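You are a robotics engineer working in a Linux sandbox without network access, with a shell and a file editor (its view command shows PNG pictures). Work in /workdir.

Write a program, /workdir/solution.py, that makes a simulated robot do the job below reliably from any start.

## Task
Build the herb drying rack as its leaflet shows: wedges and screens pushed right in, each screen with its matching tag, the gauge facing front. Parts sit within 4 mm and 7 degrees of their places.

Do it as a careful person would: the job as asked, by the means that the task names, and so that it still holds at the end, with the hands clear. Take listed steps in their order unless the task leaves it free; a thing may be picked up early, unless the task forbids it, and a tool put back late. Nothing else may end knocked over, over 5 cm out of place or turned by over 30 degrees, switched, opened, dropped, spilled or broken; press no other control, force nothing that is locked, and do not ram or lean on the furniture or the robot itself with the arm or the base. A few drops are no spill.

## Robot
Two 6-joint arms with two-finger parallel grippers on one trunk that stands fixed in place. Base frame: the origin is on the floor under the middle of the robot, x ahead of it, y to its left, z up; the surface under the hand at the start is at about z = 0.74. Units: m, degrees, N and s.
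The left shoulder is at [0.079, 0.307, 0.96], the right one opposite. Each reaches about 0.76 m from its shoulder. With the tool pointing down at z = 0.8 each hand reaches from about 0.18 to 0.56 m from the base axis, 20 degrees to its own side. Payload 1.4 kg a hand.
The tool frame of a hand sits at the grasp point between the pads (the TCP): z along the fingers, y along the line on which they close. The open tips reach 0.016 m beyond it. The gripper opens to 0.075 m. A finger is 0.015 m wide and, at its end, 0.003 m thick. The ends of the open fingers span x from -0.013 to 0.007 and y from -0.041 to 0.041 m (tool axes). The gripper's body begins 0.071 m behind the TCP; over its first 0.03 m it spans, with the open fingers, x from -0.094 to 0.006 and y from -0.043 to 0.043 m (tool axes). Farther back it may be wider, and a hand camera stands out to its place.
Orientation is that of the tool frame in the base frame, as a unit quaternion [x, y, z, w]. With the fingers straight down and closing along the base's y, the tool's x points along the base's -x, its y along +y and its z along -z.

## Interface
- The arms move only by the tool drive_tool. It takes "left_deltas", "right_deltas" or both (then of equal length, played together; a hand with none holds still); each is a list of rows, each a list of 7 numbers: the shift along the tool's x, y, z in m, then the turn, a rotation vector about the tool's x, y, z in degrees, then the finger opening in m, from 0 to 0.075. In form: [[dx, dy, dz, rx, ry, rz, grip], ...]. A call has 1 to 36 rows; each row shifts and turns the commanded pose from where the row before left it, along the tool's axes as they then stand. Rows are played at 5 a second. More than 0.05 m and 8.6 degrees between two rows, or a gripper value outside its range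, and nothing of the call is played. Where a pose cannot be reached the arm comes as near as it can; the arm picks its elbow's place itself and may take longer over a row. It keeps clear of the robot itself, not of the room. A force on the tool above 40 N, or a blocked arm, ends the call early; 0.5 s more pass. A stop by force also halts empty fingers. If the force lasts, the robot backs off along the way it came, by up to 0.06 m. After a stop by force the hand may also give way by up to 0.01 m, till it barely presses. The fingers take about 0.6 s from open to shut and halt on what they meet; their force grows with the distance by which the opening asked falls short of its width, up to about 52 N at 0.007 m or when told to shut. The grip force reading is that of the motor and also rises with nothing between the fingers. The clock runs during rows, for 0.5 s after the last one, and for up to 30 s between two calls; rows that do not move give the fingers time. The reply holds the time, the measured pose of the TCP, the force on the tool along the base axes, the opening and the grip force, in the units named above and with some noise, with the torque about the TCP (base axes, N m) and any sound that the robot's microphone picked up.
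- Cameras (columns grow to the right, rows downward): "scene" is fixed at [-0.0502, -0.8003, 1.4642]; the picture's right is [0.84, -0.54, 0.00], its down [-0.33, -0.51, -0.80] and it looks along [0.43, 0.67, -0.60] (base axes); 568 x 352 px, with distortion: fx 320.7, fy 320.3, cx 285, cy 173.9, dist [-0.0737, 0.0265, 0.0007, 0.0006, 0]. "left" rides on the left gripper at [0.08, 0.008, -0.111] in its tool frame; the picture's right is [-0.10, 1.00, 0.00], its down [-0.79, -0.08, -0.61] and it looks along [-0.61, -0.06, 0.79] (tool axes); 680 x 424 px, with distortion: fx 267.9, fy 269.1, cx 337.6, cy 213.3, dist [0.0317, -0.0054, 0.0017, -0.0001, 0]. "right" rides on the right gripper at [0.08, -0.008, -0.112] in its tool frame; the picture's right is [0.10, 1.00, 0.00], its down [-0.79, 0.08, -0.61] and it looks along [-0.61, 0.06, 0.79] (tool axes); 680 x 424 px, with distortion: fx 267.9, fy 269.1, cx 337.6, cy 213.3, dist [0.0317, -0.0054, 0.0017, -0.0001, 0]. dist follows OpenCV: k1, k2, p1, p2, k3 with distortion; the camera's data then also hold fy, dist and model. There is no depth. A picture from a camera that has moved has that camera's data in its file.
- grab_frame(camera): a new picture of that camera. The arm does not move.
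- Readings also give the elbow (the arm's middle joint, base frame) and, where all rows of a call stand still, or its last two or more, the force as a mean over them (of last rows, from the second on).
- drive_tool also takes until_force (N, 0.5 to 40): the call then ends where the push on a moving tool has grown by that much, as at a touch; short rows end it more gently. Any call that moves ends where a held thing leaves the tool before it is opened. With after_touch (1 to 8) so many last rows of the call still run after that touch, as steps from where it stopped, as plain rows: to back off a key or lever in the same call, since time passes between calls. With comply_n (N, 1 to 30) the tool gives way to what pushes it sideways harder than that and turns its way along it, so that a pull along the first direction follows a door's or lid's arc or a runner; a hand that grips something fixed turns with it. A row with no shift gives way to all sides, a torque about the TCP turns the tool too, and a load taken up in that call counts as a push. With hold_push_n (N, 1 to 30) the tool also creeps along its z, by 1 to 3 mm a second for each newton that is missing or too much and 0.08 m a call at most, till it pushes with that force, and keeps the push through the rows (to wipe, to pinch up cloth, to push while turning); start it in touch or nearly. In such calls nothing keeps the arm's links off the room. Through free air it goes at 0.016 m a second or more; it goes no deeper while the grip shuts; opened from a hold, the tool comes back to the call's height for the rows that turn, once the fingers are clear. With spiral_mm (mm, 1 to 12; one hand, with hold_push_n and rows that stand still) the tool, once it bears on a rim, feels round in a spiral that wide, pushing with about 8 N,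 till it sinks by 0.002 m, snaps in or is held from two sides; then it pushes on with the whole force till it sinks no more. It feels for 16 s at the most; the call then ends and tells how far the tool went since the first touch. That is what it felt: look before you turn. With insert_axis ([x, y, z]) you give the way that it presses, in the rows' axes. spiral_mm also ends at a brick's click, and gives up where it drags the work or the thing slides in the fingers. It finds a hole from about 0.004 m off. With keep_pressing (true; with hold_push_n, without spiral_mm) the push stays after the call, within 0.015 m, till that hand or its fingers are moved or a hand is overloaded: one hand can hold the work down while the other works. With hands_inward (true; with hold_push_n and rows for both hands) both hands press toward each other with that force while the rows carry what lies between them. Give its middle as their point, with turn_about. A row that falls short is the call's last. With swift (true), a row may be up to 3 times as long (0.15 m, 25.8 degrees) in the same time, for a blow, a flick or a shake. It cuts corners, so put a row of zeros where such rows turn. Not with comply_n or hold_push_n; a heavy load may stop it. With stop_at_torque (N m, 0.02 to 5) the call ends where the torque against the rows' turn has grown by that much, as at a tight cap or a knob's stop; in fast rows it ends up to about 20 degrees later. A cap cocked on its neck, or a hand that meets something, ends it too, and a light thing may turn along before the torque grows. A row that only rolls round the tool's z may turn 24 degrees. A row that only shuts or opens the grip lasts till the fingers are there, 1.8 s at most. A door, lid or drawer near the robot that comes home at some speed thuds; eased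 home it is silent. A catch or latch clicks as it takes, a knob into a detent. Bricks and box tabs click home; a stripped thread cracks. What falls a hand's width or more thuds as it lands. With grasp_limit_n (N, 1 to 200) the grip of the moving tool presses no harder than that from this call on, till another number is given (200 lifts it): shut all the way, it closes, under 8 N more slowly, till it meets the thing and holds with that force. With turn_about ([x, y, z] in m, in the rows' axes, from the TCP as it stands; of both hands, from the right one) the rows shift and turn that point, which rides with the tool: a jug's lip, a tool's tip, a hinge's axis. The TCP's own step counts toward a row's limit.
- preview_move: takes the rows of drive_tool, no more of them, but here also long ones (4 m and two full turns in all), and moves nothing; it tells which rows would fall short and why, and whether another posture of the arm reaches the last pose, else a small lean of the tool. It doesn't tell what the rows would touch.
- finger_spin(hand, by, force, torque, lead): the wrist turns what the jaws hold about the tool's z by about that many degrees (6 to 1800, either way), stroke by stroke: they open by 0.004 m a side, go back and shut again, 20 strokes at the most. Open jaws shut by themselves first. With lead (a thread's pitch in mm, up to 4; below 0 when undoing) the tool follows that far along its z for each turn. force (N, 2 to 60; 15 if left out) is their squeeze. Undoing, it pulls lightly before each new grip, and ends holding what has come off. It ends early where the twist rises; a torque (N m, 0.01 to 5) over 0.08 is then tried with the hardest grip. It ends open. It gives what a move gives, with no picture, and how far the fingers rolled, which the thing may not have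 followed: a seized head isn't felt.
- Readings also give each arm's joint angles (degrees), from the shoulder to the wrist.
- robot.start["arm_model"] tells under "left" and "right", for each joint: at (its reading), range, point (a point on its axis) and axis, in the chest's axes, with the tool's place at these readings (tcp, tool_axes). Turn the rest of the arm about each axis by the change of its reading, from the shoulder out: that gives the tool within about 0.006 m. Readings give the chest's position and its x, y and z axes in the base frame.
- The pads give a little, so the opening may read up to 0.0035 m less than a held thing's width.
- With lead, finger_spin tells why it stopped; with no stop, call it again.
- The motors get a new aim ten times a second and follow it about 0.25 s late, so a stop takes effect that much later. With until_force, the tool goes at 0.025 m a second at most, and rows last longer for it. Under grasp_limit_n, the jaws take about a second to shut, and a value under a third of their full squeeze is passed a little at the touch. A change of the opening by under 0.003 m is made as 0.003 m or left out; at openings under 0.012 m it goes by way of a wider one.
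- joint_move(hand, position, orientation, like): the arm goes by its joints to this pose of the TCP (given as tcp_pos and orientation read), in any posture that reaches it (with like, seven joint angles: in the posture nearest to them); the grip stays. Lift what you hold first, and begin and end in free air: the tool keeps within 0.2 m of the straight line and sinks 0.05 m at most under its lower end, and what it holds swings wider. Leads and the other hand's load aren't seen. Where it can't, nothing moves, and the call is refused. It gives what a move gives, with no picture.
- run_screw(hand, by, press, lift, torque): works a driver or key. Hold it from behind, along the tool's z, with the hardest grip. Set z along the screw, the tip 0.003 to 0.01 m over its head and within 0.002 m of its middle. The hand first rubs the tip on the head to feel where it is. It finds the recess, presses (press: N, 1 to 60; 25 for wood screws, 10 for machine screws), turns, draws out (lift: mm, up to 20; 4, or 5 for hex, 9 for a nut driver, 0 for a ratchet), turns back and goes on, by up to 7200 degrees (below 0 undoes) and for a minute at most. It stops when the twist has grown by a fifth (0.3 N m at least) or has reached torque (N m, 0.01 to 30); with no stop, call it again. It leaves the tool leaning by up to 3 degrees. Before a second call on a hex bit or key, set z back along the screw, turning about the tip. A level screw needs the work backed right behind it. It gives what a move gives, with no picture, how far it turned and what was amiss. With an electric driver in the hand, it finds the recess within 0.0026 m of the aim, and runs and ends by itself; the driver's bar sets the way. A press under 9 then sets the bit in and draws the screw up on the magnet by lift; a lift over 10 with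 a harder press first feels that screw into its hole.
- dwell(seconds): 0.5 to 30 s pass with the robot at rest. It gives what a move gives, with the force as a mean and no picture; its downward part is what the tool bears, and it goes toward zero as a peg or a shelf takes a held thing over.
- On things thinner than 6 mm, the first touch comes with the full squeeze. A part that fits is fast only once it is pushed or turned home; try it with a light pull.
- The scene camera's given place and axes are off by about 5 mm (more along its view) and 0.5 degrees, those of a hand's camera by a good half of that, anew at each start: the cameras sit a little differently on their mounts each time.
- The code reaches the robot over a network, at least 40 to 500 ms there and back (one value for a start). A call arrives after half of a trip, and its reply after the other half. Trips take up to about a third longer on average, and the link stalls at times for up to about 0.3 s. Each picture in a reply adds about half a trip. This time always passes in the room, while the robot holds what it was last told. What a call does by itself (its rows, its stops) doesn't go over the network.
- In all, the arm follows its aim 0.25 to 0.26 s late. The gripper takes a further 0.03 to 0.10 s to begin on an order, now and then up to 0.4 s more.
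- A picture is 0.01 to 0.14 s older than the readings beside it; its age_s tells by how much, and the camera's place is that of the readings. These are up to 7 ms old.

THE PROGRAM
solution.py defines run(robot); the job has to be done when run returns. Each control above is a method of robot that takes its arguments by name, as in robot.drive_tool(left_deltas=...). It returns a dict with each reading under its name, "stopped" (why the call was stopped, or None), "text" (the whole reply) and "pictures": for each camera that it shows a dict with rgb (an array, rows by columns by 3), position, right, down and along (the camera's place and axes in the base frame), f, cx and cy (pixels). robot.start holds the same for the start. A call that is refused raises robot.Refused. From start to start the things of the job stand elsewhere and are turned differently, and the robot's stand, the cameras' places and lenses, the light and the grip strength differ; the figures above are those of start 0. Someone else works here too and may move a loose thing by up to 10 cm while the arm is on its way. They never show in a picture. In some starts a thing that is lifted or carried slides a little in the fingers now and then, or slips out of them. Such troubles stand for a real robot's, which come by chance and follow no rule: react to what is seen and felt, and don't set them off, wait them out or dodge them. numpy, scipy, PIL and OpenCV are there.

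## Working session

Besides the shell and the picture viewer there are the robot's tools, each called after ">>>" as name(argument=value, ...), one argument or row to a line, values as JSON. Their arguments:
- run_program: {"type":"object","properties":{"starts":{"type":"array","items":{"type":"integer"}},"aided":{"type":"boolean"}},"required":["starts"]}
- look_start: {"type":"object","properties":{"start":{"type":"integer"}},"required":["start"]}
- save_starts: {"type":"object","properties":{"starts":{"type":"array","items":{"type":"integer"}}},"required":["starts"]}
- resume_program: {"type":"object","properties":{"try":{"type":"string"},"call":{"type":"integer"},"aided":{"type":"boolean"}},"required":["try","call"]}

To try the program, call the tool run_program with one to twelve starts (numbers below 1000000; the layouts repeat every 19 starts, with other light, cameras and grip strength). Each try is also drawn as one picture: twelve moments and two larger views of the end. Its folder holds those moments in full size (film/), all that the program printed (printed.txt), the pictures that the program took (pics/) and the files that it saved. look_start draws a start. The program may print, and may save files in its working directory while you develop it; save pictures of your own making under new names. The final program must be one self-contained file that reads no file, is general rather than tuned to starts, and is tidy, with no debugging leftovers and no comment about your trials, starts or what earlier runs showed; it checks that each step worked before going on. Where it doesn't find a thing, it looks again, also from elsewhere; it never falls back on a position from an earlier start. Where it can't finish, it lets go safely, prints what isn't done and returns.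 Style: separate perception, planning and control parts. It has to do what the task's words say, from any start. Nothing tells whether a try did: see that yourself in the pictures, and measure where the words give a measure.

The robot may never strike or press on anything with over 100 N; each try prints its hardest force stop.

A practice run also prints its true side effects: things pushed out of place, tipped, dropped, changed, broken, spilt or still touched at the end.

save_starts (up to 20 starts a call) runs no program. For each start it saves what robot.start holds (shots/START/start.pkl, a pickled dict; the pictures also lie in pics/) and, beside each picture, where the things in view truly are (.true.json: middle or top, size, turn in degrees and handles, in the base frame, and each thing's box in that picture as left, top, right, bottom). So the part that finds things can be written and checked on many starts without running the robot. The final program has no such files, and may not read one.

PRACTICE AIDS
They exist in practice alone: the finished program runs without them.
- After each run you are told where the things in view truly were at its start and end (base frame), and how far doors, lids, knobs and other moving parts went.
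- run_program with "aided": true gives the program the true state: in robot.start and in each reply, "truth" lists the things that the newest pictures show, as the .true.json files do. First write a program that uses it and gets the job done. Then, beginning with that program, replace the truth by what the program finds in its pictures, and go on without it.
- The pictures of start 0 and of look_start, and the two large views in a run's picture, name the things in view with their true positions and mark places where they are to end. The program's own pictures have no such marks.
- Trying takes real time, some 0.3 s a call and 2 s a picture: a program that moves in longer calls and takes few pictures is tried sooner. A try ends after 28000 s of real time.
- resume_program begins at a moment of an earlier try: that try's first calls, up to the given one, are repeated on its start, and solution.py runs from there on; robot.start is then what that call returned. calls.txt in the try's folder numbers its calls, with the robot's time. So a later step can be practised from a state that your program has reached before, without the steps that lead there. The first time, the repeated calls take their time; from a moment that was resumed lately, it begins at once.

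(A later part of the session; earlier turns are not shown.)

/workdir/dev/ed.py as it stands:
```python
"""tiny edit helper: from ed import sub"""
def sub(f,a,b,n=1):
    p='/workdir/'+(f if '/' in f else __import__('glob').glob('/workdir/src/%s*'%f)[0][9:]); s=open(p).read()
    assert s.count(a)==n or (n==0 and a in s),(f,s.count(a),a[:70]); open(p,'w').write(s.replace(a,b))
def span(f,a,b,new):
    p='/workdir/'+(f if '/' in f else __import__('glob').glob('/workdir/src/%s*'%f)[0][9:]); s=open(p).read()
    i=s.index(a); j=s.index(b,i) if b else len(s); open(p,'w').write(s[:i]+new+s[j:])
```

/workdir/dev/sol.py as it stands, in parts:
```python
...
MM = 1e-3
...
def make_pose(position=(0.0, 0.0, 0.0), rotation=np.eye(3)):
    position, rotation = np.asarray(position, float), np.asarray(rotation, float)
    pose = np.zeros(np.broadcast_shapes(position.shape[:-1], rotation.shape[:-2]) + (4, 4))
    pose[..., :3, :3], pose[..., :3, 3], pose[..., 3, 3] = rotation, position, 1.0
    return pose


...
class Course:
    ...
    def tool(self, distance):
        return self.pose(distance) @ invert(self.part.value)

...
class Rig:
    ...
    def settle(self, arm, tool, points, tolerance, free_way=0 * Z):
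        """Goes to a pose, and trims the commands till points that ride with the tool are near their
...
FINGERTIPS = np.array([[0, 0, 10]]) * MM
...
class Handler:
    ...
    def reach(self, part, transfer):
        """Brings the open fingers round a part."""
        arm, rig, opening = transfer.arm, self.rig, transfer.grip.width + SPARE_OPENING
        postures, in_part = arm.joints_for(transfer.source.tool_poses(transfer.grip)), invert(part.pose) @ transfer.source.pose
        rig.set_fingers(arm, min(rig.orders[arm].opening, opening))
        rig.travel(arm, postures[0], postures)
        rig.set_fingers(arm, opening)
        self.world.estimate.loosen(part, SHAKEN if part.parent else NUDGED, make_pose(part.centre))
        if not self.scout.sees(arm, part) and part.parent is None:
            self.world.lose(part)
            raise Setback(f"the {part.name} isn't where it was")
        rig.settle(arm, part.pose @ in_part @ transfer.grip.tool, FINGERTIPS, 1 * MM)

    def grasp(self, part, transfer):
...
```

```bash
cd /workdir; ls runs/035_start3/*stuck*; ./lg 035_start3 150 | awk '{c=substr($1,2)+0} (c>=495&&c<=545)' | grep -v "recover\|sits_right\|-> True\|SEATED\|park" | head -30; python3 - <<'E'
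import cv2,glob,numpy as np
cv2.imwrite('/workdir/v/a.png',np.hstack([cv2.resize(cv2.imread(f),None,fx=.75,fy=.75,interpolation=cv2.INTER_AREA) for f in sorted(glob.glob('/workdir/runs/035_start3/*stuck*'))]))
E
```

```text
runs/035_start3/o_110_stuck.jpg
runs/035_start3/o_167_stuck.jpg
c495 pic 109 left OK 0.97 lavt 0.72/0.6/242
c495 ==== STEP chamomile screen
c495 plan chamomile screen r14 c0.49 (26.1 -204.9 21.9|0.1 -24.9 -0.1) > (3.0 0.5 183.9|-0.0 -25.0 -0.0) short 0
c495 take chamomile screen
c498 pic 110 right OK 0.89 chas 0.83/0.5/1372
c507 settle FAILED err [5.9 1.9 5.2] f [-5.1, -0.8, 5.0] 
c508 !! Setback the right hand doesn't get to its place
c511 pic 111 left OK 0.93 sidf 0.88/0.3/1718
c513 pic 112 left OK 0.83 sidf 0.79/0.6/1372
c513 plan chamomile screen r14 c0.55 (22.9 -204.4 18.8|0.3 -49.7 -0.4) > (-0.5 0.4 180.2|-0.1 -50.0 0.0) short 0
c513 take chamomile screen
c515 pic 113 right OK 0.84 chas 0.68/0.4/1313
c524 settle err [-1.7 1.3 0.4] f [-0.4, 0.6, 1.9] 
c525 width 0.0 force 42
c525 !! Setback the fingers did not close on the chamomile screen
c531 pic 114 left OK 0.76 sidf 0.80/0.4/1211 chas -0.12/-0.1/857
c533 pic 115 left OK 0.84 sidf 0.85/0.5/1809
c533 plan chamomile screen r14 c0.73 (27.1 -204.8 22.1|0.1 -24.8 -0.2) > (3.4 0.1 183.7|-0.3 -24.9 0.0) short 0
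c533 take chamomile screen
c536 pic 116 right OK 0.72 chas 0.02/0.1/1354
c536 ERR chamo [-25. -2.6 0.3] tilt 0/0
c536 !! Setback the chamomile screen isn't where it was
c539 pic 117 left OK 0.90 sidf 0.71/0.1/1146
c541 pic 118 left OK 0.94 sidf 0.97/0.5/2729
c541 locate chamomile screen [chamomile screen]
c541 search chamomile screen
c542 scan 0.1300
c544 pic 119 right OK 0.86 
```

View /workdir/v/a.png

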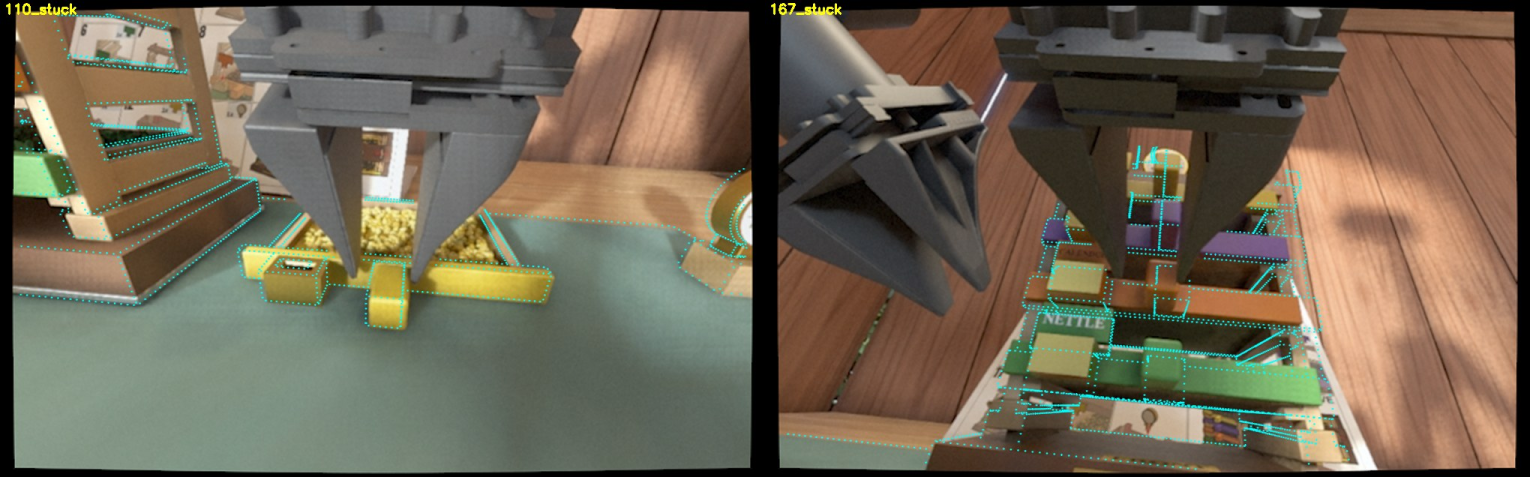

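```bash
cd /workdir/dev; cat > e12.py <<'E'
from ed import *
sub('74','''        rig.settle(arm, part.pose @ in_part @ transfer.grip.tool, FINGERTIPS, 1 * MM)
''','''        tool = part.pose @ in_part @ transfer.grip.tool
        rig.settle(arm, tool @ make_pose(-0.8 * transfer.grip.approach * Z), FINGERTIPS, 1.8 * MM, tool[:3, 2])
        rig.settle(arm, tool, FINGERTIPS, 1 * MM)
''')
E
PYTHONPATH=. python3 e12.py; cd ..; ./db; python3 dev/lint.py
```

```text
CK=None;STEPS=14;pass
unused ['run']
attrs {'dwell', 'drive_tool', 'grab_frame', 'stop', 'vertices', 'Refused', 'joint_move', 'start', 'equations', 'CELL'}
lines 3210 longest 140
```

>>> run_program(
  starts=[1,2,6,7,10,12,15,17],
  aided=true,
)

```text
start 1: the program ran to its end; ended at 1873 s after 755 calls; force stops 0; side effects: none; picture: runs/037_start1/film.png
truly, at the start (base frame, m): side frame middle [0.495, 0.283, 0.872], turned -90.0 degrees; side frame middle [0.496, 0.231, 0.872], turned 90.0 degrees; top bar middle [0.398, -0.528, 0.76], turned 117.0 degrees; wedge key middle [0.217, -0.454, 0.747], turned -32.0 degrees; wedge key middle [0.279, -0.533, 0.764], turned 67.0 degrees; humidity gauge middle [0.486, -0.503, 0.788], turned -90.0 degrees; nettle screen middle [0.328, -0.313, 0.76], turned -90.0 degrees; nettle tag middle [0.291, 0.226, 0.771], turned -90.0 degrees; calendula screen middle [0.488, 0.097, 0.76], turned -90.0 degrees; calendula tag middle [0.29, 0.288, 0.771], turned -90.0 degrees; lavender screen middle [0.328, 0.097, 0.76], turned -90.0 degrees; lavender tag middle [0.361, 0.226, 0.771], turned -90.0 degrees; chamomile screen middle [0.488, -0.313, 0.76], turned -90.0 degrees; chamomile tag middle [0.36, 0.288, 0.771], turned -90.0 degrees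; teal work board middle [0.406, -0.108, 0.757], turned -90.0 degrees; rack base middle [0.481, -0.108, 0.765], turned -90.0 degrees
truly, at the end (base frame, m): side frame middle [0.481, -0.038, 0.876], turned -90.0 degrees; side frame middle [0.481, -0.178, 0.876], turned 90.0 degrees; top bar middle [0.481, -0.109, 0.964], turned -90.0 degrees; wedge key middle [0.481, -0.036, 0.985], turned -90.0 degrees; wedge key middle [0.482, -0.181, 0.985], turned 90.0 degrees; humidity gauge middle [0.482, -0.109, 0.99], turned -89.0 degrees; nettle screen middle [0.464, -0.11, 0.808], turned -90.0 degrees; nettle tag middle [0.416, -0.066, 0.819], turned -92.0 degrees; calendula screen middle [0.463, -0.106, 0.846], turned -90.0 degrees; calendula tag middle [0.415, -0.062, 0.857], turned -90.0 degrees; lavender screen middle [0.463, -0.108, 0.884], turned -90.0 degrees; lavender tag middle [0.415, -0.065, 0.895], turned -90.0 degrees; chamomile screen middle [0.464, -0.107, 0.922], turned -90.0 degrees; chamomile tag middle [0.416, -0.063, 0.933], turned -89.0 degrees; teal work board middle [0.406, -0.108, 0.757], turned -90.0 degrees; rack base middle [0.481, -0.108, 0.765], turned -90.0 degrees
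Setback: the calendula screen isn't where it was
BUILT [] True

start 2: the program ran to its end; ended at 2506 s after 985 calls; force stops 0; side effects: none; picture: runs/037_start2/film.png
truly, at the start (base frame, m): side frame middle [0.488, 0.34, 0.872], turned -85.0 degrees; side frame middle [0.493, 0.288, 0.872], turned 95.0 degrees; top bar middle [0.516, -0.381, 0.76], turned 5.0 degrees; wedge key middle [0.296, -0.387, 0.764], turned 51.0 degrees; wedge key middle [0.402, -0.463, 0.764], turned 6.0 degrees; humidity gauge middle [0.552, -0.443, 0.788], turned -85.0 degrees; nettle screen middle [0.377, -0.269, 0.76], turned -85.0 degrees; nettle tag middle [0.289, 0.264, 0.771], turned -85.0 degrees; calendula screen middle [0.498, 0.154, 0.76], turned -85.0 degrees; calendula tag middle [0.283, 0.326, 0.771], turned -85.0 degrees; lavender screen middle [0.338, 0.139, 0.76], turned -85.0 degrees; lavender tag middle [0.359, 0.271, 0.771], turned -85.0 degrees; chamomile screen middle [0.536, -0.254, 0.76], turned -85.0 degrees; chamomile tag middle [0.353, 0.333, 0.771], turned -85.0 degrees; teal work board middle [0.435, -0.058, 0.757], turned -85.0 degrees; rack base middle [0.51, -0.05, 0.765], turned -85.0 degrees
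truly, at the end (base frame, m): side frame middle [0.504, 0.019, 0.876], turned -85.0 degrees; side frame middle [0.517, -0.12, 0.876], turned 95.0 degrees; top bar middle [0.51, -0.05, 0.964], turned -84.0 degrees; wedge key middle [0.504, 0.021, 0.985], turned -85.0 degrees; wedge key middle [0.518, -0.122, 0.985], turned 95.0 degrees; humidity gauge middle [0.51, -0.05, 0.99], turned -81.0 degrees; nettle screen middle [0.493, -0.054, 0.808], turned -85.0 degrees; nettle tag middle [0.441, -0.015, 0.819], turned -85.0 degrees; calendula screen middle [0.493, -0.052, 0.846], turned -85.0 degrees; calendula tag middle [0.442, -0.013, 0.857], turned -85.0 degrees; lavender screen middle [0.493, -0.053, 0.884], turned -85.0 degrees; lavender tag middle [0.441, -0.013, 0.895], turned -87.0 degrees; chamomile screen middle [0.493, -0.054, 0.922], turned -84.0 degrees; chamomile tag middle [0.44, -0.015, 0.933], turned -84.0 degrees; teal work board middle [0.435, -0.058, 0.757], turned -85.0 degrees; rack base middle [0.51, -0.05, 0.765], turned -85.0 degrees
Setback: the left hand doesn't get to its place
Setback: the wedge isn't seen in its seat
Setback: the wedge isn't where it was
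Setback: the wedge isn't where it was
Setback: the lavender tag has shifted in the fingers
Setback: the lavender tag has shifted in the fingers
Setback: the lavender tag has shifted in the fingers
Setback: the chamomile tag has shifted in the fingers
BUILT [] True

start 6: the program ran to its end; ended at 1860 s after 836 calls; force stops 0; side effects: none; picture: runs/037_start6/film.png
truly, at the start (base frame, m): side frame middle [0.525, 0.359, 0.872], turned -90.0 degrees; side frame middle [0.525, 0.307, 0.872], turned 90.0 degrees; top bar middle [0.488, -0.362, 0.76], turned 0.0 degrees; wedge key middle [0.282, -0.051, 0.764], turned -177.0 degrees; wedge key middle [0.363, -0.459, 0.764], turned -5.0 degrees; humidity gauge middle [0.519, -0.427, 0.788], turned -90.0 degrees; nettle screen middle [0.36, -0.238, 0.76], turned -90.0 degrees; nettle tag middle [0.32, 0.301, 0.771], turned -90.0 degrees; calendula screen middle [0.518, 0.173, 0.76], turned -90.0 degrees; calendula tag middle [0.32, 0.363, 0.771], turned -90.0 degrees; lavender screen middle [0.358, 0.172, 0.76], turned -90.0 degrees; lavender tag middle [0.39, 0.301, 0.771], turned -90.0 degrees; chamomile screen middle [0.52, -0.237, 0.76], turned -90.0 degrees; chamomile tag middle [0.39, 0.363, 0.771], turned -90.0 degrees; teal work board middle [0.437, -0.032, 0.757], turned -90.0 degrees; rack base middle [0.512, -0.032, 0.765], turned -90.0 degrees
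truly, at the end (base frame, m): side frame middle [0.512, 0.038, 0.876], turned -90.0 degrees; side frame middle [0.513, -0.102, 0.876], turned 90.0 degrees; top bar middle [0.512, -0.032, 0.964], turned 90.0 degrees; wedge key middle [0.512, 0.04, 0.985], turned -90.0 degrees; wedge key middle [0.513, -0.104, 0.985], turned 90.0 degrees; humidity gauge middle [0.512, -0.031, 0.99], turned -89.0 degrees; nettle screen middle [0.495, -0.033, 0.808], turned -90.0 degrees; nettle tag middle [0.447, 0.011, 0.819], turned -89.0 degrees; calendula screen middle [0.495, -0.033, 0.846], turned -90.0 degrees; calendula tag middle [0.447, 0.011, 0.857], turned -89.0 degrees; lavender screen middle [0.495, -0.032, 0.884], turned -90.0 degrees; lavender tag middle [0.446, 0.012, 0.895], turned -90.0 degrees; chamomile screen middle [0.494, -0.034, 0.922], turned -89.0 degrees; chamomile tag middle [0.445, 0.01, 0.933], turned -89.0 degrees; teal work board middle [0.437, -0.032, 0.757], turned -90.0 degrees; rack base middle [0.512, -0.032, 0.765], turned -90.0 degrees
Setback: the right arm was stopped: out of reach
Setback: the nettle tag has shifted in the fingers
BUILT [] True

start 7: the program ran to its end; ended at 576 s after 244 calls; force stops 0; side effects: none; picture: runs/037_start7/film.png
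truly, at the start (base frame, m): side frame middle [0.522, 0.252, 0.872], turned -91.0 degrees; side frame middle [0.522, 0.2, 0.872], turned 89.0 degrees; top bar middle [0.475, -0.469, 0.76], turned -1.0 degrees; wedge key middle [0.332, -0.211, 0.764], turned 18.0 degrees; wedge key middle [0.541, -0.531, 0.764], turned -153.0 degrees; humidity gauge middle [0.334, -0.581, 0.758], turned -13.0 degrees; nettle screen middle [0.335, -0.342, 0.76], turned -165.0 degrees; nettle tag middle [0.317, 0.197, 0.771], turned -91.0 degrees; calendula screen middle [0.513, 0.066, 0.76], turned -91.0 degrees; calendula tag middle [0.317, 0.259, 0.771], turned -91.0 degrees; lavender screen middle [0.353, 0.068, 0.76], turned -91.0 degrees; lavender tag middle [0.387, 0.196, 0.771], turned -91.0 degrees; chamomile screen middle [0.508, -0.344, 0.76], turned -91.0 degrees; chamomile tag middle [0.387, 0.258, 0.771], turned -91.0 degrees; teal work board middle [0.428, -0.138, 0.757], turned -91.0 degrees; rack base middle [0.503, -0.139, 0.765], turned -91.0 degrees
truly, at the end (base frame, m): side frame middle [0.503, -0.069, 0.876], turned -91.0 degrees; side frame middle [0.502, -0.209, 0.876], turned 90.0 degrees; top bar middle [0.502, -0.139, 0.964], turned 90.0 degrees; wedge key middle [0.502, -0.212, 0.985], turned 90.0 degrees; wedge key middle [0.541, -0.531, 0.764], turned -153.0 degrees; humidity gauge middle [0.334, -0.581, 0.758], turned -13.0 degrees; nettle screen middle [0.335, -0.342, 0.76], turned -165.0 degrees; nettle tag middle [0.317, 0.197, 0.771], turned -91.0 degrees; calendula screen middle [0.513, 0.066, 0.76], turned -91.0 degrees; calendula tag middle [0.317, 0.259, 0.771], turned -91.0 degrees; lavender screen middle [0.353, 0.068, 0.76], turned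 -91.0 degrees; lavender tag middle [0.387, 0.196, 0.771], turned -91.0 degrees; chamomile screen middle [0.508, -0.344, 0.76], turned -91.0 degrees; chamomile tag middle [0.387, 0.258, 0.771], turned -91.0 degrees; teal work board middle [0.428, -0.138, 0.757], turned -91.0 degrees; rack base middle [0.503, -0.139, 0.765], turned -91.0 degrees
Setback: no way was found to handle the wedge
Setback: no way was found to handle the wedge
Setback: no way was found to handle the wedge
Setback: no way was found to handle the wedge
Setback: no way was found to handle the wedge
Setback: no way was found to handle the wedge
Setback: no way was found to handle the wedge
Setback: no way was found to handle the wedge
Setback: no way was found to handle the wedge
Setback: no way was found to handle the wedge
Setback: no way was found to handle the wedge
Setback: no way was found to handle the wedge
Setback: no way was found to handle the wedge
Setback: no way was found to handle the wedge
Setback: no way was found to handle the wedge
Setback: no way was found to handle the wedge
Setback: no way was found to handle the wedge
Setback: no way was found to handle the wedge
Setback: no way was found to handle the wedge
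Setback: no way was found to handle the wedge
Setback: no way was found to handle the wedge
Setback: no way was found to handle the wedge
Setback: no way was found to handle the wedge
Setback: no way was found to handle the wedge
Setback: no way was found to handle the wedge
Setback: no way was found to handle the wedge
Setback: no way was found to handle the wedge
Setback: no way was found to handle the wedge
Setback: no way was found to handle the wedge
Setback: no way was found to handle the wedge
UNDONE ['left wedge'] True

start 10: the program ran to its end; ended at 1957 s after 841 calls; force stops 0; side effects: none; picture: runs/037_start10/film.png
truly, at the start (base frame, m): side frame middle [0.48, 0.442, 0.872], turned -88.0 degrees; side frame middle [0.482, 0.39, 0.872], turned 92.0 degrees; top bar middle [0.467, -0.28, 0.76], turned 2.0 degrees; wedge key middle [0.297, -0.383, 0.764], turned 163.0 degrees; wedge key middle [0.533, -0.34, 0.764], turned -96.0 degrees; humidity gauge middle [0.5, -0.344, 0.788], turned -88.0 degrees; nettle screen middle [0.335, -0.16, 0.76], turned -88.0 degrees; nettle tag middle [0.277, 0.378, 0.771], turned -88.0 degrees; calendula screen middle [0.479, 0.256, 0.76], turned -88.0 degrees; calendula tag middle [0.275, 0.44, 0.771], turned -88.0 degrees; lavender screen middle [0.319, 0.25, 0.76], turned -88.0 degrees; lavender tag middle [0.347, 0.38, 0.771], turned -88.0 degrees; chamomile screen middle [0.511, -0.142, 0.76], turned 91.0 degrees; chamomile tag middle [0.345, 0.442, 0.771], turned -88.0 degrees; plantain salve tin middle [0.354, -0.585, 0.749], turned -88.0 degrees; wrapped soap middle [0.515, -0.609, 0.749], turned -4.0 degrees
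truly, at the end (base frame, m): side frame middle [0.478, 0.121, 0.876], turned -88.0 degrees; side frame middle [0.483, -0.019, 0.876], turned 92.0 degrees; top bar middle [0.481, 0.051, 0.964], turned 92.0 degrees; wedge key middle [0.484, -0.021, 0.985], turned 92.0 degrees; wedge key middle [0.478, 0.123, 0.985], turned -88.0 degrees; humidity gauge middle [0.481, 0.051, 0.99], turned -87.0 degrees; nettle screen middle [0.462, 0.052, 0.808], turned -88.0 degrees; nettle tag middle [0.413, 0.095, 0.819], turned -88.0 degrees; calendula screen middle [0.463, 0.049, 0.846], turned -88.0 degrees; calendula tag middle [0.414, 0.092, 0.857], turned -88.0 degrees; lavender screen middle [0.463, 0.052, 0.884], turned -88.0 degrees; lavender tag middle [0.414, 0.095, 0.895], turned -88.0 degrees; chamomile screen middle [0.463, 0.052, 0.922], turned -88.0 degrees; chamomile tag middle [0.413, 0.094, 0.933], turned -88.0 degrees; rack base middle [0.48, 0.051, 0.765], turned -88.0 degrees; teal work board middle [0.405, 0.048, 0.757], turned -88.0 degrees
Setback: the top bar has shifted in the fingers
Setback: there is no free way for the right arm
Setback: the wedge isn't where it was
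Setback: the wedge isn't where it was
BUILT [] True

start 12: the program ran to its end; ended at 2592 s after 948 calls; force stops 0; side effects: none; picture: runs/037_start12/film.png
truly, at the start (base frame, m): side frame middle [0.508, 0.254, 0.872], turned -95.0 degrees; side frame middle [0.503, 0.203, 0.872], turned 85.0 degrees; top bar middle [0.4, -0.459, 0.76], turned -5.0 degrees; wedge key middle [0.198, -0.453, 0.764], turned 81.0 degrees; wedge key middle [0.229, -0.548, 0.764], turned 84.0 degrees; humidity gauge middle [0.423, -0.527, 0.788], turned -95.0 degrees; nettle screen middle [0.284, -0.323, 0.76], turned -95.0 degrees; nettle tag middle [0.299, 0.217, 0.771], turned -95.0 degrees; calendula screen middle [0.483, 0.07, 0.76], turned -95.0 degrees; calendula tag middle [0.304, 0.279, 0.771], turned -95.0 degrees; lavender screen middle [0.323, 0.085, 0.76], turned -95.0 degrees; lavender tag middle [0.368, 0.211, 0.771], turned -95.0 degrees; chamomile screen middle [0.444, -0.338, 0.76], turned -95.0 degrees; chamomile tag middle [0.374, 0.272, 0.771], turned -95.0 degrees; teal work board middle [0.381, -0.126, 0.757], turned -95.0 degrees; rack base middle [0.456, -0.133, 0.765], turned -95.0 degrees
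truly, at the end (base frame, m): side frame middle [0.463, -0.064, 0.876], turned -95.0 degrees; side frame middle [0.45, -0.203, 0.876], turned 85.0 degrees; top bar middle [0.457, -0.134, 0.964], turned 85.0 degrees; wedge key middle [0.463, -0.061, 0.985], turned -95.0 degrees; wedge key middle [0.45, -0.206, 0.985], turned 85.0 degrees; humidity gauge middle [0.457, -0.134, 0.99], turned -95.0 degrees; nettle screen middle [0.439, -0.132, 0.808], turned -95.0 degrees; nettle tag middle [0.396, -0.083, 0.819], turned -95.0 degrees; calendula screen middle [0.439, -0.132, 0.846], turned -95.0 degrees; calendula tag middle [0.394, -0.084, 0.857], turned -95.0 degrees; lavender screen middle [0.439, -0.133, 0.884], turned -95.0 degrees; lavender tag middle [0.395, -0.085, 0.895], turned -95.0 degrees; chamomile screen middle [0.439, -0.133, 0.922], turned -95.0 degrees; chamomile tag middle [0.395, -0.085, 0.933], turned -95.0 degrees; teal work board middle [0.381, -0.126, 0.757], turned -95.0 degrees; rack base middle [0.456, -0.133, 0.765], turned -95.0 degrees
Setback: the side frame does not go in
Setback: the nettle tag has shifted in the fingers
Setback: the right arm can't make way
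BUILT [] True

start 15: the program ran to its end; ended at 7768 s after 2577 calls; force stops 0; side effects: none; picture: runs/037_start15/film.png
truly, at the start (base frame, m): side frame middle [0.494, 0.367, 0.872], turned -90.0 degrees; side frame middle [0.493, 0.315, 0.872], turned 90.0 degrees; top bar middle [0.357, -0.456, 0.76], turned -82.0 degrees; wedge key middle [0.264, -0.427, 0.764], turned 171.0 degrees; humidity gauge middle [0.48, -0.419, 0.788], turned -90.0 degrees; nettle screen middle [0.323, -0.228, 0.76], turned -90.0 degrees; nettle tag middle [0.288, 0.311, 0.771], turned -90.0 degrees; calendula screen middle [0.485, 0.181, 0.76], turned -90.0 degrees; calendula tag middle [0.289, 0.373, 0.771], turned -90.0 degrees; lavender screen middle [0.325, 0.182, 0.76], turned -90.0 degrees; lavender tag middle [0.358, 0.311, 0.771], turned -90.0 degrees; chamomile screen middle [0.483, -0.229, 0.76], turned -90.0 degrees; chamomile tag middle [0.359, 0.373, 0.771], turned -90.0 degrees; teal work board middle [0.402, -0.023, 0.757], turned -90.0 degrees; rack base middle [0.477, -0.024, 0.765], turned -90.0 degrees
truly, at the end (base frame, m): side frame middle [0.478, 0.046, 0.876], turned -90.0 degrees; side frame middle [0.478, -0.094, 0.876], turned 90.0 degrees; top bar middle [0.477, -0.023, 0.964], turned 90.0 degrees; wedge key middle [0.477, 0.048, 0.985], turned -92.0 degrees; wedge key middle [0.477, -0.096, 0.985], turned 90.0 degrees; humidity gauge middle [0.477, -0.023, 0.99], turned -88.0 degrees; nettle screen middle [0.46, -0.026, 0.808], turned -90.0 degrees; nettle tag middle [0.412, 0.019, 0.819], turned -92.0 degrees; calendula screen middle [0.46, -0.023, 0.846], turned -90.0 degrees; calendula tag middle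 [0.412, 0.022, 0.857], turned -91.0 degrees; lavender screen middle [0.46, -0.026, 0.884], turned -90.0 degrees; lavender tag middle [0.413, 0.019, 0.895], turned -91.0 degrees; chamomile screen middle [0.459, -0.023, 0.922], turned -90.0 degrees; chamomile tag middle [0.411, 0.021, 0.933], turned -89.0 degrees; plantain salve tin middle [0.324, -0.654, 0.749], turned -90.0 degrees; teal work board middle [0.402, -0.023, 0.757], turned -90.0 degrees
Setback: the nettle tag isn't where it was
Setback: the right arm can't make way
Setback: there is no place to look from
Setback: the chamomile tag isn't seen in its seat
Setback: the chamomile tag was not found
Setback: the chamomile tag was not found
Setback: the chamomile tag was not found
Setback: the chamomile tag was not found
Setback: the chamomile tag was not found
Setback: the chamomile tag was not found
Setback: the chamomile tag isn't where it was
Setback: the chamomile tag was not found
Setback: the chamomile tag was not found
Setback: the chamomile tag was not found
Setback: the chamomile tag was not found
Setback: the chamomile tag was not found
Setback: the chamomile tag was not found
Setback: the chamomile tag was not found
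Setback: the chamomile tag was not found
Setback: the chamomile tag was not found
Setback: the chamomile tag was not found
Setback: the chamomile tag was not found
Setback: the chamomile tag was not found
Setback: the chamomile tag was not found
Setback: the chamomile tag was not found
Setback: the chamomile tag was not found
Setback: the chamomile tag was not found
Setback: no way was found to handle the chamomile tag
Setback: no way was found to handle the chamomile tag
Setback: no way was found to handle the chamomile tag
UNDONE ['chamomile tag'] True

start 17: the program ran to its end; ended at 1718 s after 709 calls; force stops 0; side effects: none; picture: runs/037_start17/film.png
truly, at the start (base frame, m): side frame middle [0.618, 0.338, 0.872], turned -97.0 degrees; side frame middle [0.612, 0.286, 0.872], turned 83.0 degrees; top bar middle [0.496, -0.374, 0.76], turned -7.0 degrees; wedge key middle [0.451, -0.437, 0.764], turned -66.0 degrees; wedge key middle [0.592, -0.456, 0.764], turned -161.0 degrees; humidity gauge middle [0.52, -0.474, 0.783], turned -147.0 degrees; nettle screen middle [0.383, -0.235, 0.76], turned -97.0 degrees; nettle tag middle [0.408, 0.305, 0.771], turned -97.0 degrees; calendula screen middle [0.607, 0.161, 0.76], turned -12.0 degrees; calendula tag middle [0.415, 0.367, 0.771], turned -97.0 degrees; lavender screen middle [0.408, 0.144, 0.76], turned -168.0 degrees; lavender tag middle [0.478, 0.297, 0.771], turned -97.0 degrees; chamomile screen middle [0.542, -0.253, 0.76], turned -97.0 degrees; chamomile tag middle [0.485, 0.359, 0.771], turned -97.0 degrees; teal work board middle [0.484, -0.04, 0.757], turned -97.0 degrees; rack base middle [0.559, -0.049, 0.765], turned -97.0 degrees
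truly, at the end (base frame, m): side frame middle [0.567, 0.021, 0.876], turned -97.0 degrees; side frame middle [0.551, -0.118, 0.876], turned 83.0 degrees; top bar middle [0.559, -0.049, 0.964], turned 83.0 degrees; wedge key middle [0.551, -0.12, 0.985], turned 84.0 degrees; wedge key middle [0.567, 0.022, 0.985], turned -97.0 degrees; humidity gauge middle [0.559, -0.048, 0.99], turned -97.0 degrees; nettle screen middle [0.542, -0.047, 0.808], turned -97.0 degrees; nettle tag middle [0.499, 0.002, 0.819], turned -97.0 degrees; calendula screen middle [0.542, -0.047, 0.846], turned -96.0 degrees; lavender screen middle [0.541, -0.045, 0.884], turned -97.0 degrees; chamomile screen middle [0.542, -0.045, 0.922], turned -97.0 degrees; chamomile tag middle [0.499, 0.004, 0.933], turned -96.0 degrees; teal work board middle [0.484, -0.04, 0.757], turned -97.0 degrees; rack base middle [0.559, -0.049, 0.765], turned -97.0 degrees
Setback: the chamomile tag isn't where it was
BUILT [] True
```

```bash
cd /workdir; ls; ls runs | tail -20; wc -l src/*; cat lb; cat db
```

```text
build.py
db
dev
lb
lg
pics
runs
shots
solution.py
src
start0
tab.py
tab.txt
v
029_start3
029_start6
030_start2
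031_start2
032_start6
033_start1
034_start1
035_start1
035_start2
035_start3
035_start6
036_start1
037_start1
037_start10
037_start12
037_start15
037_start17
037_start2
037_start6
037_start7
    28 src/00_head.py
   142 src/10_geometry.py
   268 src/20_shapes.py
   121 src/25_parts.py
   156 src/30_arm.py
   166 src/40_estimate.py
   266 src/42_picture.py
   421 src/44_world.py
   139 src/46_find.py
   233 src/50_space.py
   420 src/52_grips.py
    79 src/54_views.py
   216 src/60_control.py
   144 src/70_scout.py
   229 src/74_handle.py
   182 src/78_build.py
  3210 total
#!/bin/bash
# brief log: lb RUN [from call] [to call]
d=$(ls -d /workdir/runs/$1* | head -1); grep -a "==== \|plan \|!!\|SEATED\|ERR\|UNMATCHED\|STOPPED\|TEXT\|DRIFT\|Trace\|Error\|path \|search\|stir\|FAILED" $d/log.txt | awk -v a=${2:-0} -v b=${3:-99999} '{c=substr($2,2)+0} c>=a&&c<=b' | cut -c7-230 | sed 's/trim \[[^]]*\] //; s/ f \[[^]]*\]//; s/  */ /g; s/ nominal.*//; s/ short 0//; s/Setback the//' | sed -E '/plan /s/\.[0-9]([ |)])/\1/g' | cut -c1-150
#!/bin/bash
# dev build: db [checkpoint] [extra settings]
cd /workdir; ck=None; [ -n "$1" ] && [ "$1" != - ] && ck="'$(ls /workdir/runs/$1)'"
python3 build.py dev/hooks.py dev/traces.py dev/run_steps.py "CK=$ck;STEPS=14;${2:-pass}" && tail -1 solution.py && python3 -c "import ast;ast.parse(open('/workdir/solution.py').read())"
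```

```bash
cd /workdir; cat src/78_build.py
```

```text
# ==================================================================================================
# Task: the steps of the leaflet
# ==================================================================================================

MOST_MOVES = 30             # for one step, counting looks and moves that fail
MOST_ROUNDS = 4
NEAR_ENOUGH, STRAIGHT_ENOUGH = 2.5 * MM, 5.2 * DEG
LENIENCIES = (1, 1.15, 1.3)     # for a part that has not yet, once, or more often been put right


class Builder:
    """Goes through the steps, checks each, and deals with setbacks."""

    def __init__(self, rig):
        self.rig, self.world, self.scout = rig, rig.world, Scout(rig)
        self.handler = Handler(self.scout)
        self.attempts, self.troubled = 0, False

    def locate(self, part, seat):
        """Finds a part that has gone missing; if that was at its seat, it may have fallen into it."""
        world, depth = self.world, part.kind.depth
        if part.lost_at is not None and gap_between(part.pose, seat_pose(world, seat))[0] < depth + 2 * HOVER:
            last_pose, part.seat = part.pose, seat
            short = np.clip(misfit(world, part)[0], 0, depth) * part.kind.slides
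            assume_seated(world, part, seat, short, 5 * MM)
            part.known = True
            if self.scout.inspect(part, 2):
                return
            world.estimate.reset(part, None, last_pose, LYING_ASKEW)
            world.lose(part)
        self.scout.search(part)

    def choose(self, seat):
        """The part to use for a seat and its next transfer, or None for the transfer."""
        loose = [part for part in self.world.parts if part.kind is seat.kind and part.seat is None]
        plans = [(part, plan_transfer(self.world, part, seat)) for part in loose]
        return min(plans, key=lambda plan: plan[1].cost if plan[1] else np.inf)

    def attempt(self, seat, action, part, transfer):
        if transfer is None:
            raise Setback(f"no way was found to handle the {part.name}")
        self.attempts += 1
        try:
            action(part, transfer)
        except Setback:
            seat.failed_grips += (transfer.grip,)
            for holder in seat.holders:
                holder.done = False
            raise

    def fault(self, part):
        """How badly a part is taken to sit, as a share of what is allowed.  Once the frames are joined,
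        their leaning is judged, and put right, at the wedges."""
        short, distance, angle = misfit(self.world, part)
        if part.kind.clamp:
            distance = max(distance, length(sway_at(self.world, part.seat)))
        elif self.world.held_by(part):
            distance = abs(short)
        return max(distance / NEAR_ENOUGH, angle / STRAIGHT_ENOUGH) / LENIENCIES[min(part.seat.corrections, 2)]

    def sits_right(self, part):
        """Looks at a part in its seat with an open mind about how far it is in, and from a second side if it seems a little off."""
        world = self.world
        world.doubt_seating(part, 2 * MM)
        if not self.scout.inspect(part):
            world.lose(part)
            raise Setback(f"the {part.name} isn't seen in its seat")
        if 1 <= self.fault(part) < 2:
            self.scout.inspect(part, 1, [arm.camera.pose[:3, 3] for arm in world.arms])
        return self.fault(part) < 1

    def put_right(self, part):
        askew = misfit(self.world, part)[2] >= STRAIGHT_ENOUGH * LENIENCIES[1]
        transfer = plan_push(self.world, part) if askew or not part.kind.clamp else None
        if transfer is None and part.kind.clamp:
            self.attempt(part.seat, self.handler.squeeze_home, part, plan_squeeze(self.world, part))
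        else:
            self.attempt(part.seat, self.handler.push_home, part, transfer)
        part.seat.corrections += 1

    def set_aside(self, part):
        station = plan_setting_aside(self.world, part)
        if station is None:
            raise Setback(f"there is no place for the {part.name}")
        self.handler.set_down(part, station)

    def go_on_with(self, part):
        """Makes a new attempt with a part that is still in the hand, if what is to hold it is still in place."""
        seat = next(seat for seat in self.world.seats if seat.kind is part.kind and seat.part is None)
        if all(holder.part for holder in seat.holders):
            for holder in seat.holders:
                holder.done = self.sits_right(holder.part)
            self.attempt(seat, self.handler.move, part, plan_transfer(self.world, part, seat))
        else:
            self.set_aside(part)

    def next_move(self):
        """Does whatever comes next for a part that is held, or else for the first step that isn't done."""
        seat = next(seat for seat in self.world.seats if not seat.done)
        part, missing = seat.part, [part for part in self.world.parts if part.kind is seat.kind and not part.known]
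        held = [part for part in self.world.parts if part.held]
        if held:
            self.go_on_with(held[0])
        elif part is None and missing:
            self.locate(missing[0], seat)
        elif part is None:
            self.attempt(seat, self.handler.move, *self.choose(seat))
        elif self.sits_right(part):
            seat.done = True
            for holder in seat.holders:
                holder.done = not holder.kind.slides or self.fault(holder.part) < 1
        else:
            self.put_right(part)

    def recover(self):
        """After a setback, finds out what the hands still hold, and opens those that hold nothing to go on with."""
        world, rig = self.world, self.rig
        rig.pause()
        for arm in world.arms:
            part = world.load_of(arm)
            if part is not None and part.seat is not None:
                assume_seated(world, part, part.seat, max(misfit(world, part)[0], 0.0), 2 * MM)
            elif part is not None and not self.handler.holds(arm, part.grip):
                world.lose(part)
            if world.load_of(arm) is None and rig.orders[arm].opening == 0:
                rig.relax(arm)
                rig.set_fingers(arm, arm.opening + SPARE_OPENING + 2 * MM)
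                rig.park(arm, NO_POSTURES)

    def persist(self, action, finished, most_moves=MOST_MOVES):
        """Repeats an action, whatever its setbacks, till something is finished; returns whether it is."""
        for _ in range(most_moves):
            if finished():
                break
            try:
                if self.troubled:
                    self.recover()
                action()
                self.troubled = False
            except Setback as setback:
                print(f"Setback: {setback}")
                self.troubled = True
        return finished()

    def go_through_steps(self):
        """Sees to the steps in their order, going back to any that comes into doubt; returns whether all are done."""
        seats = self.world.seats
        for seat in seats:
            seat.done = False
        return all(self.persist(self.next_move, lambda: all(seat.done for seat in seats[:index + 1])) for index in range(len(seats)))

    def build(self):
        """Builds the rack, and then goes over it till a whole round finds nothing to put right."""
        if self.persist(self.scout.survey, lambda: not self.world.searching, 4):
            for _ in range(MOST_ROUNDS):
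                attempts = self.attempts
                if not self.go_through_steps() or self.attempts == attempts:
                    break

    def clear_hand(self, arm):
        part = self.world.load_of(arm)
        if part is not None:
            self.set_aside(part)
        self.rig.park(arm, NO_POSTURES)

    def clear_hands(self):
        """Puts down what is still held, and raises the hands away from the work."""
        waiting = list(self.world.arms)

        def clear_next():
            waiting.reverse()
            self.clear_hand(waiting[-1])
            waiting.pop()

        return self.persist(clear_next, lambda: not waiting, 8)


def run(robot):
    builder = Builder(Rig(robot, World(robot.start)))
    builder.build()
    undone = [seat.name for seat in builder.world.seats if not seat.done] + ["clearing the hands"] * (not builder.clear_hands())
    print("Not done, or not seen to be right: " + ", ".join(undone) if undone else "The rack is built.")
```

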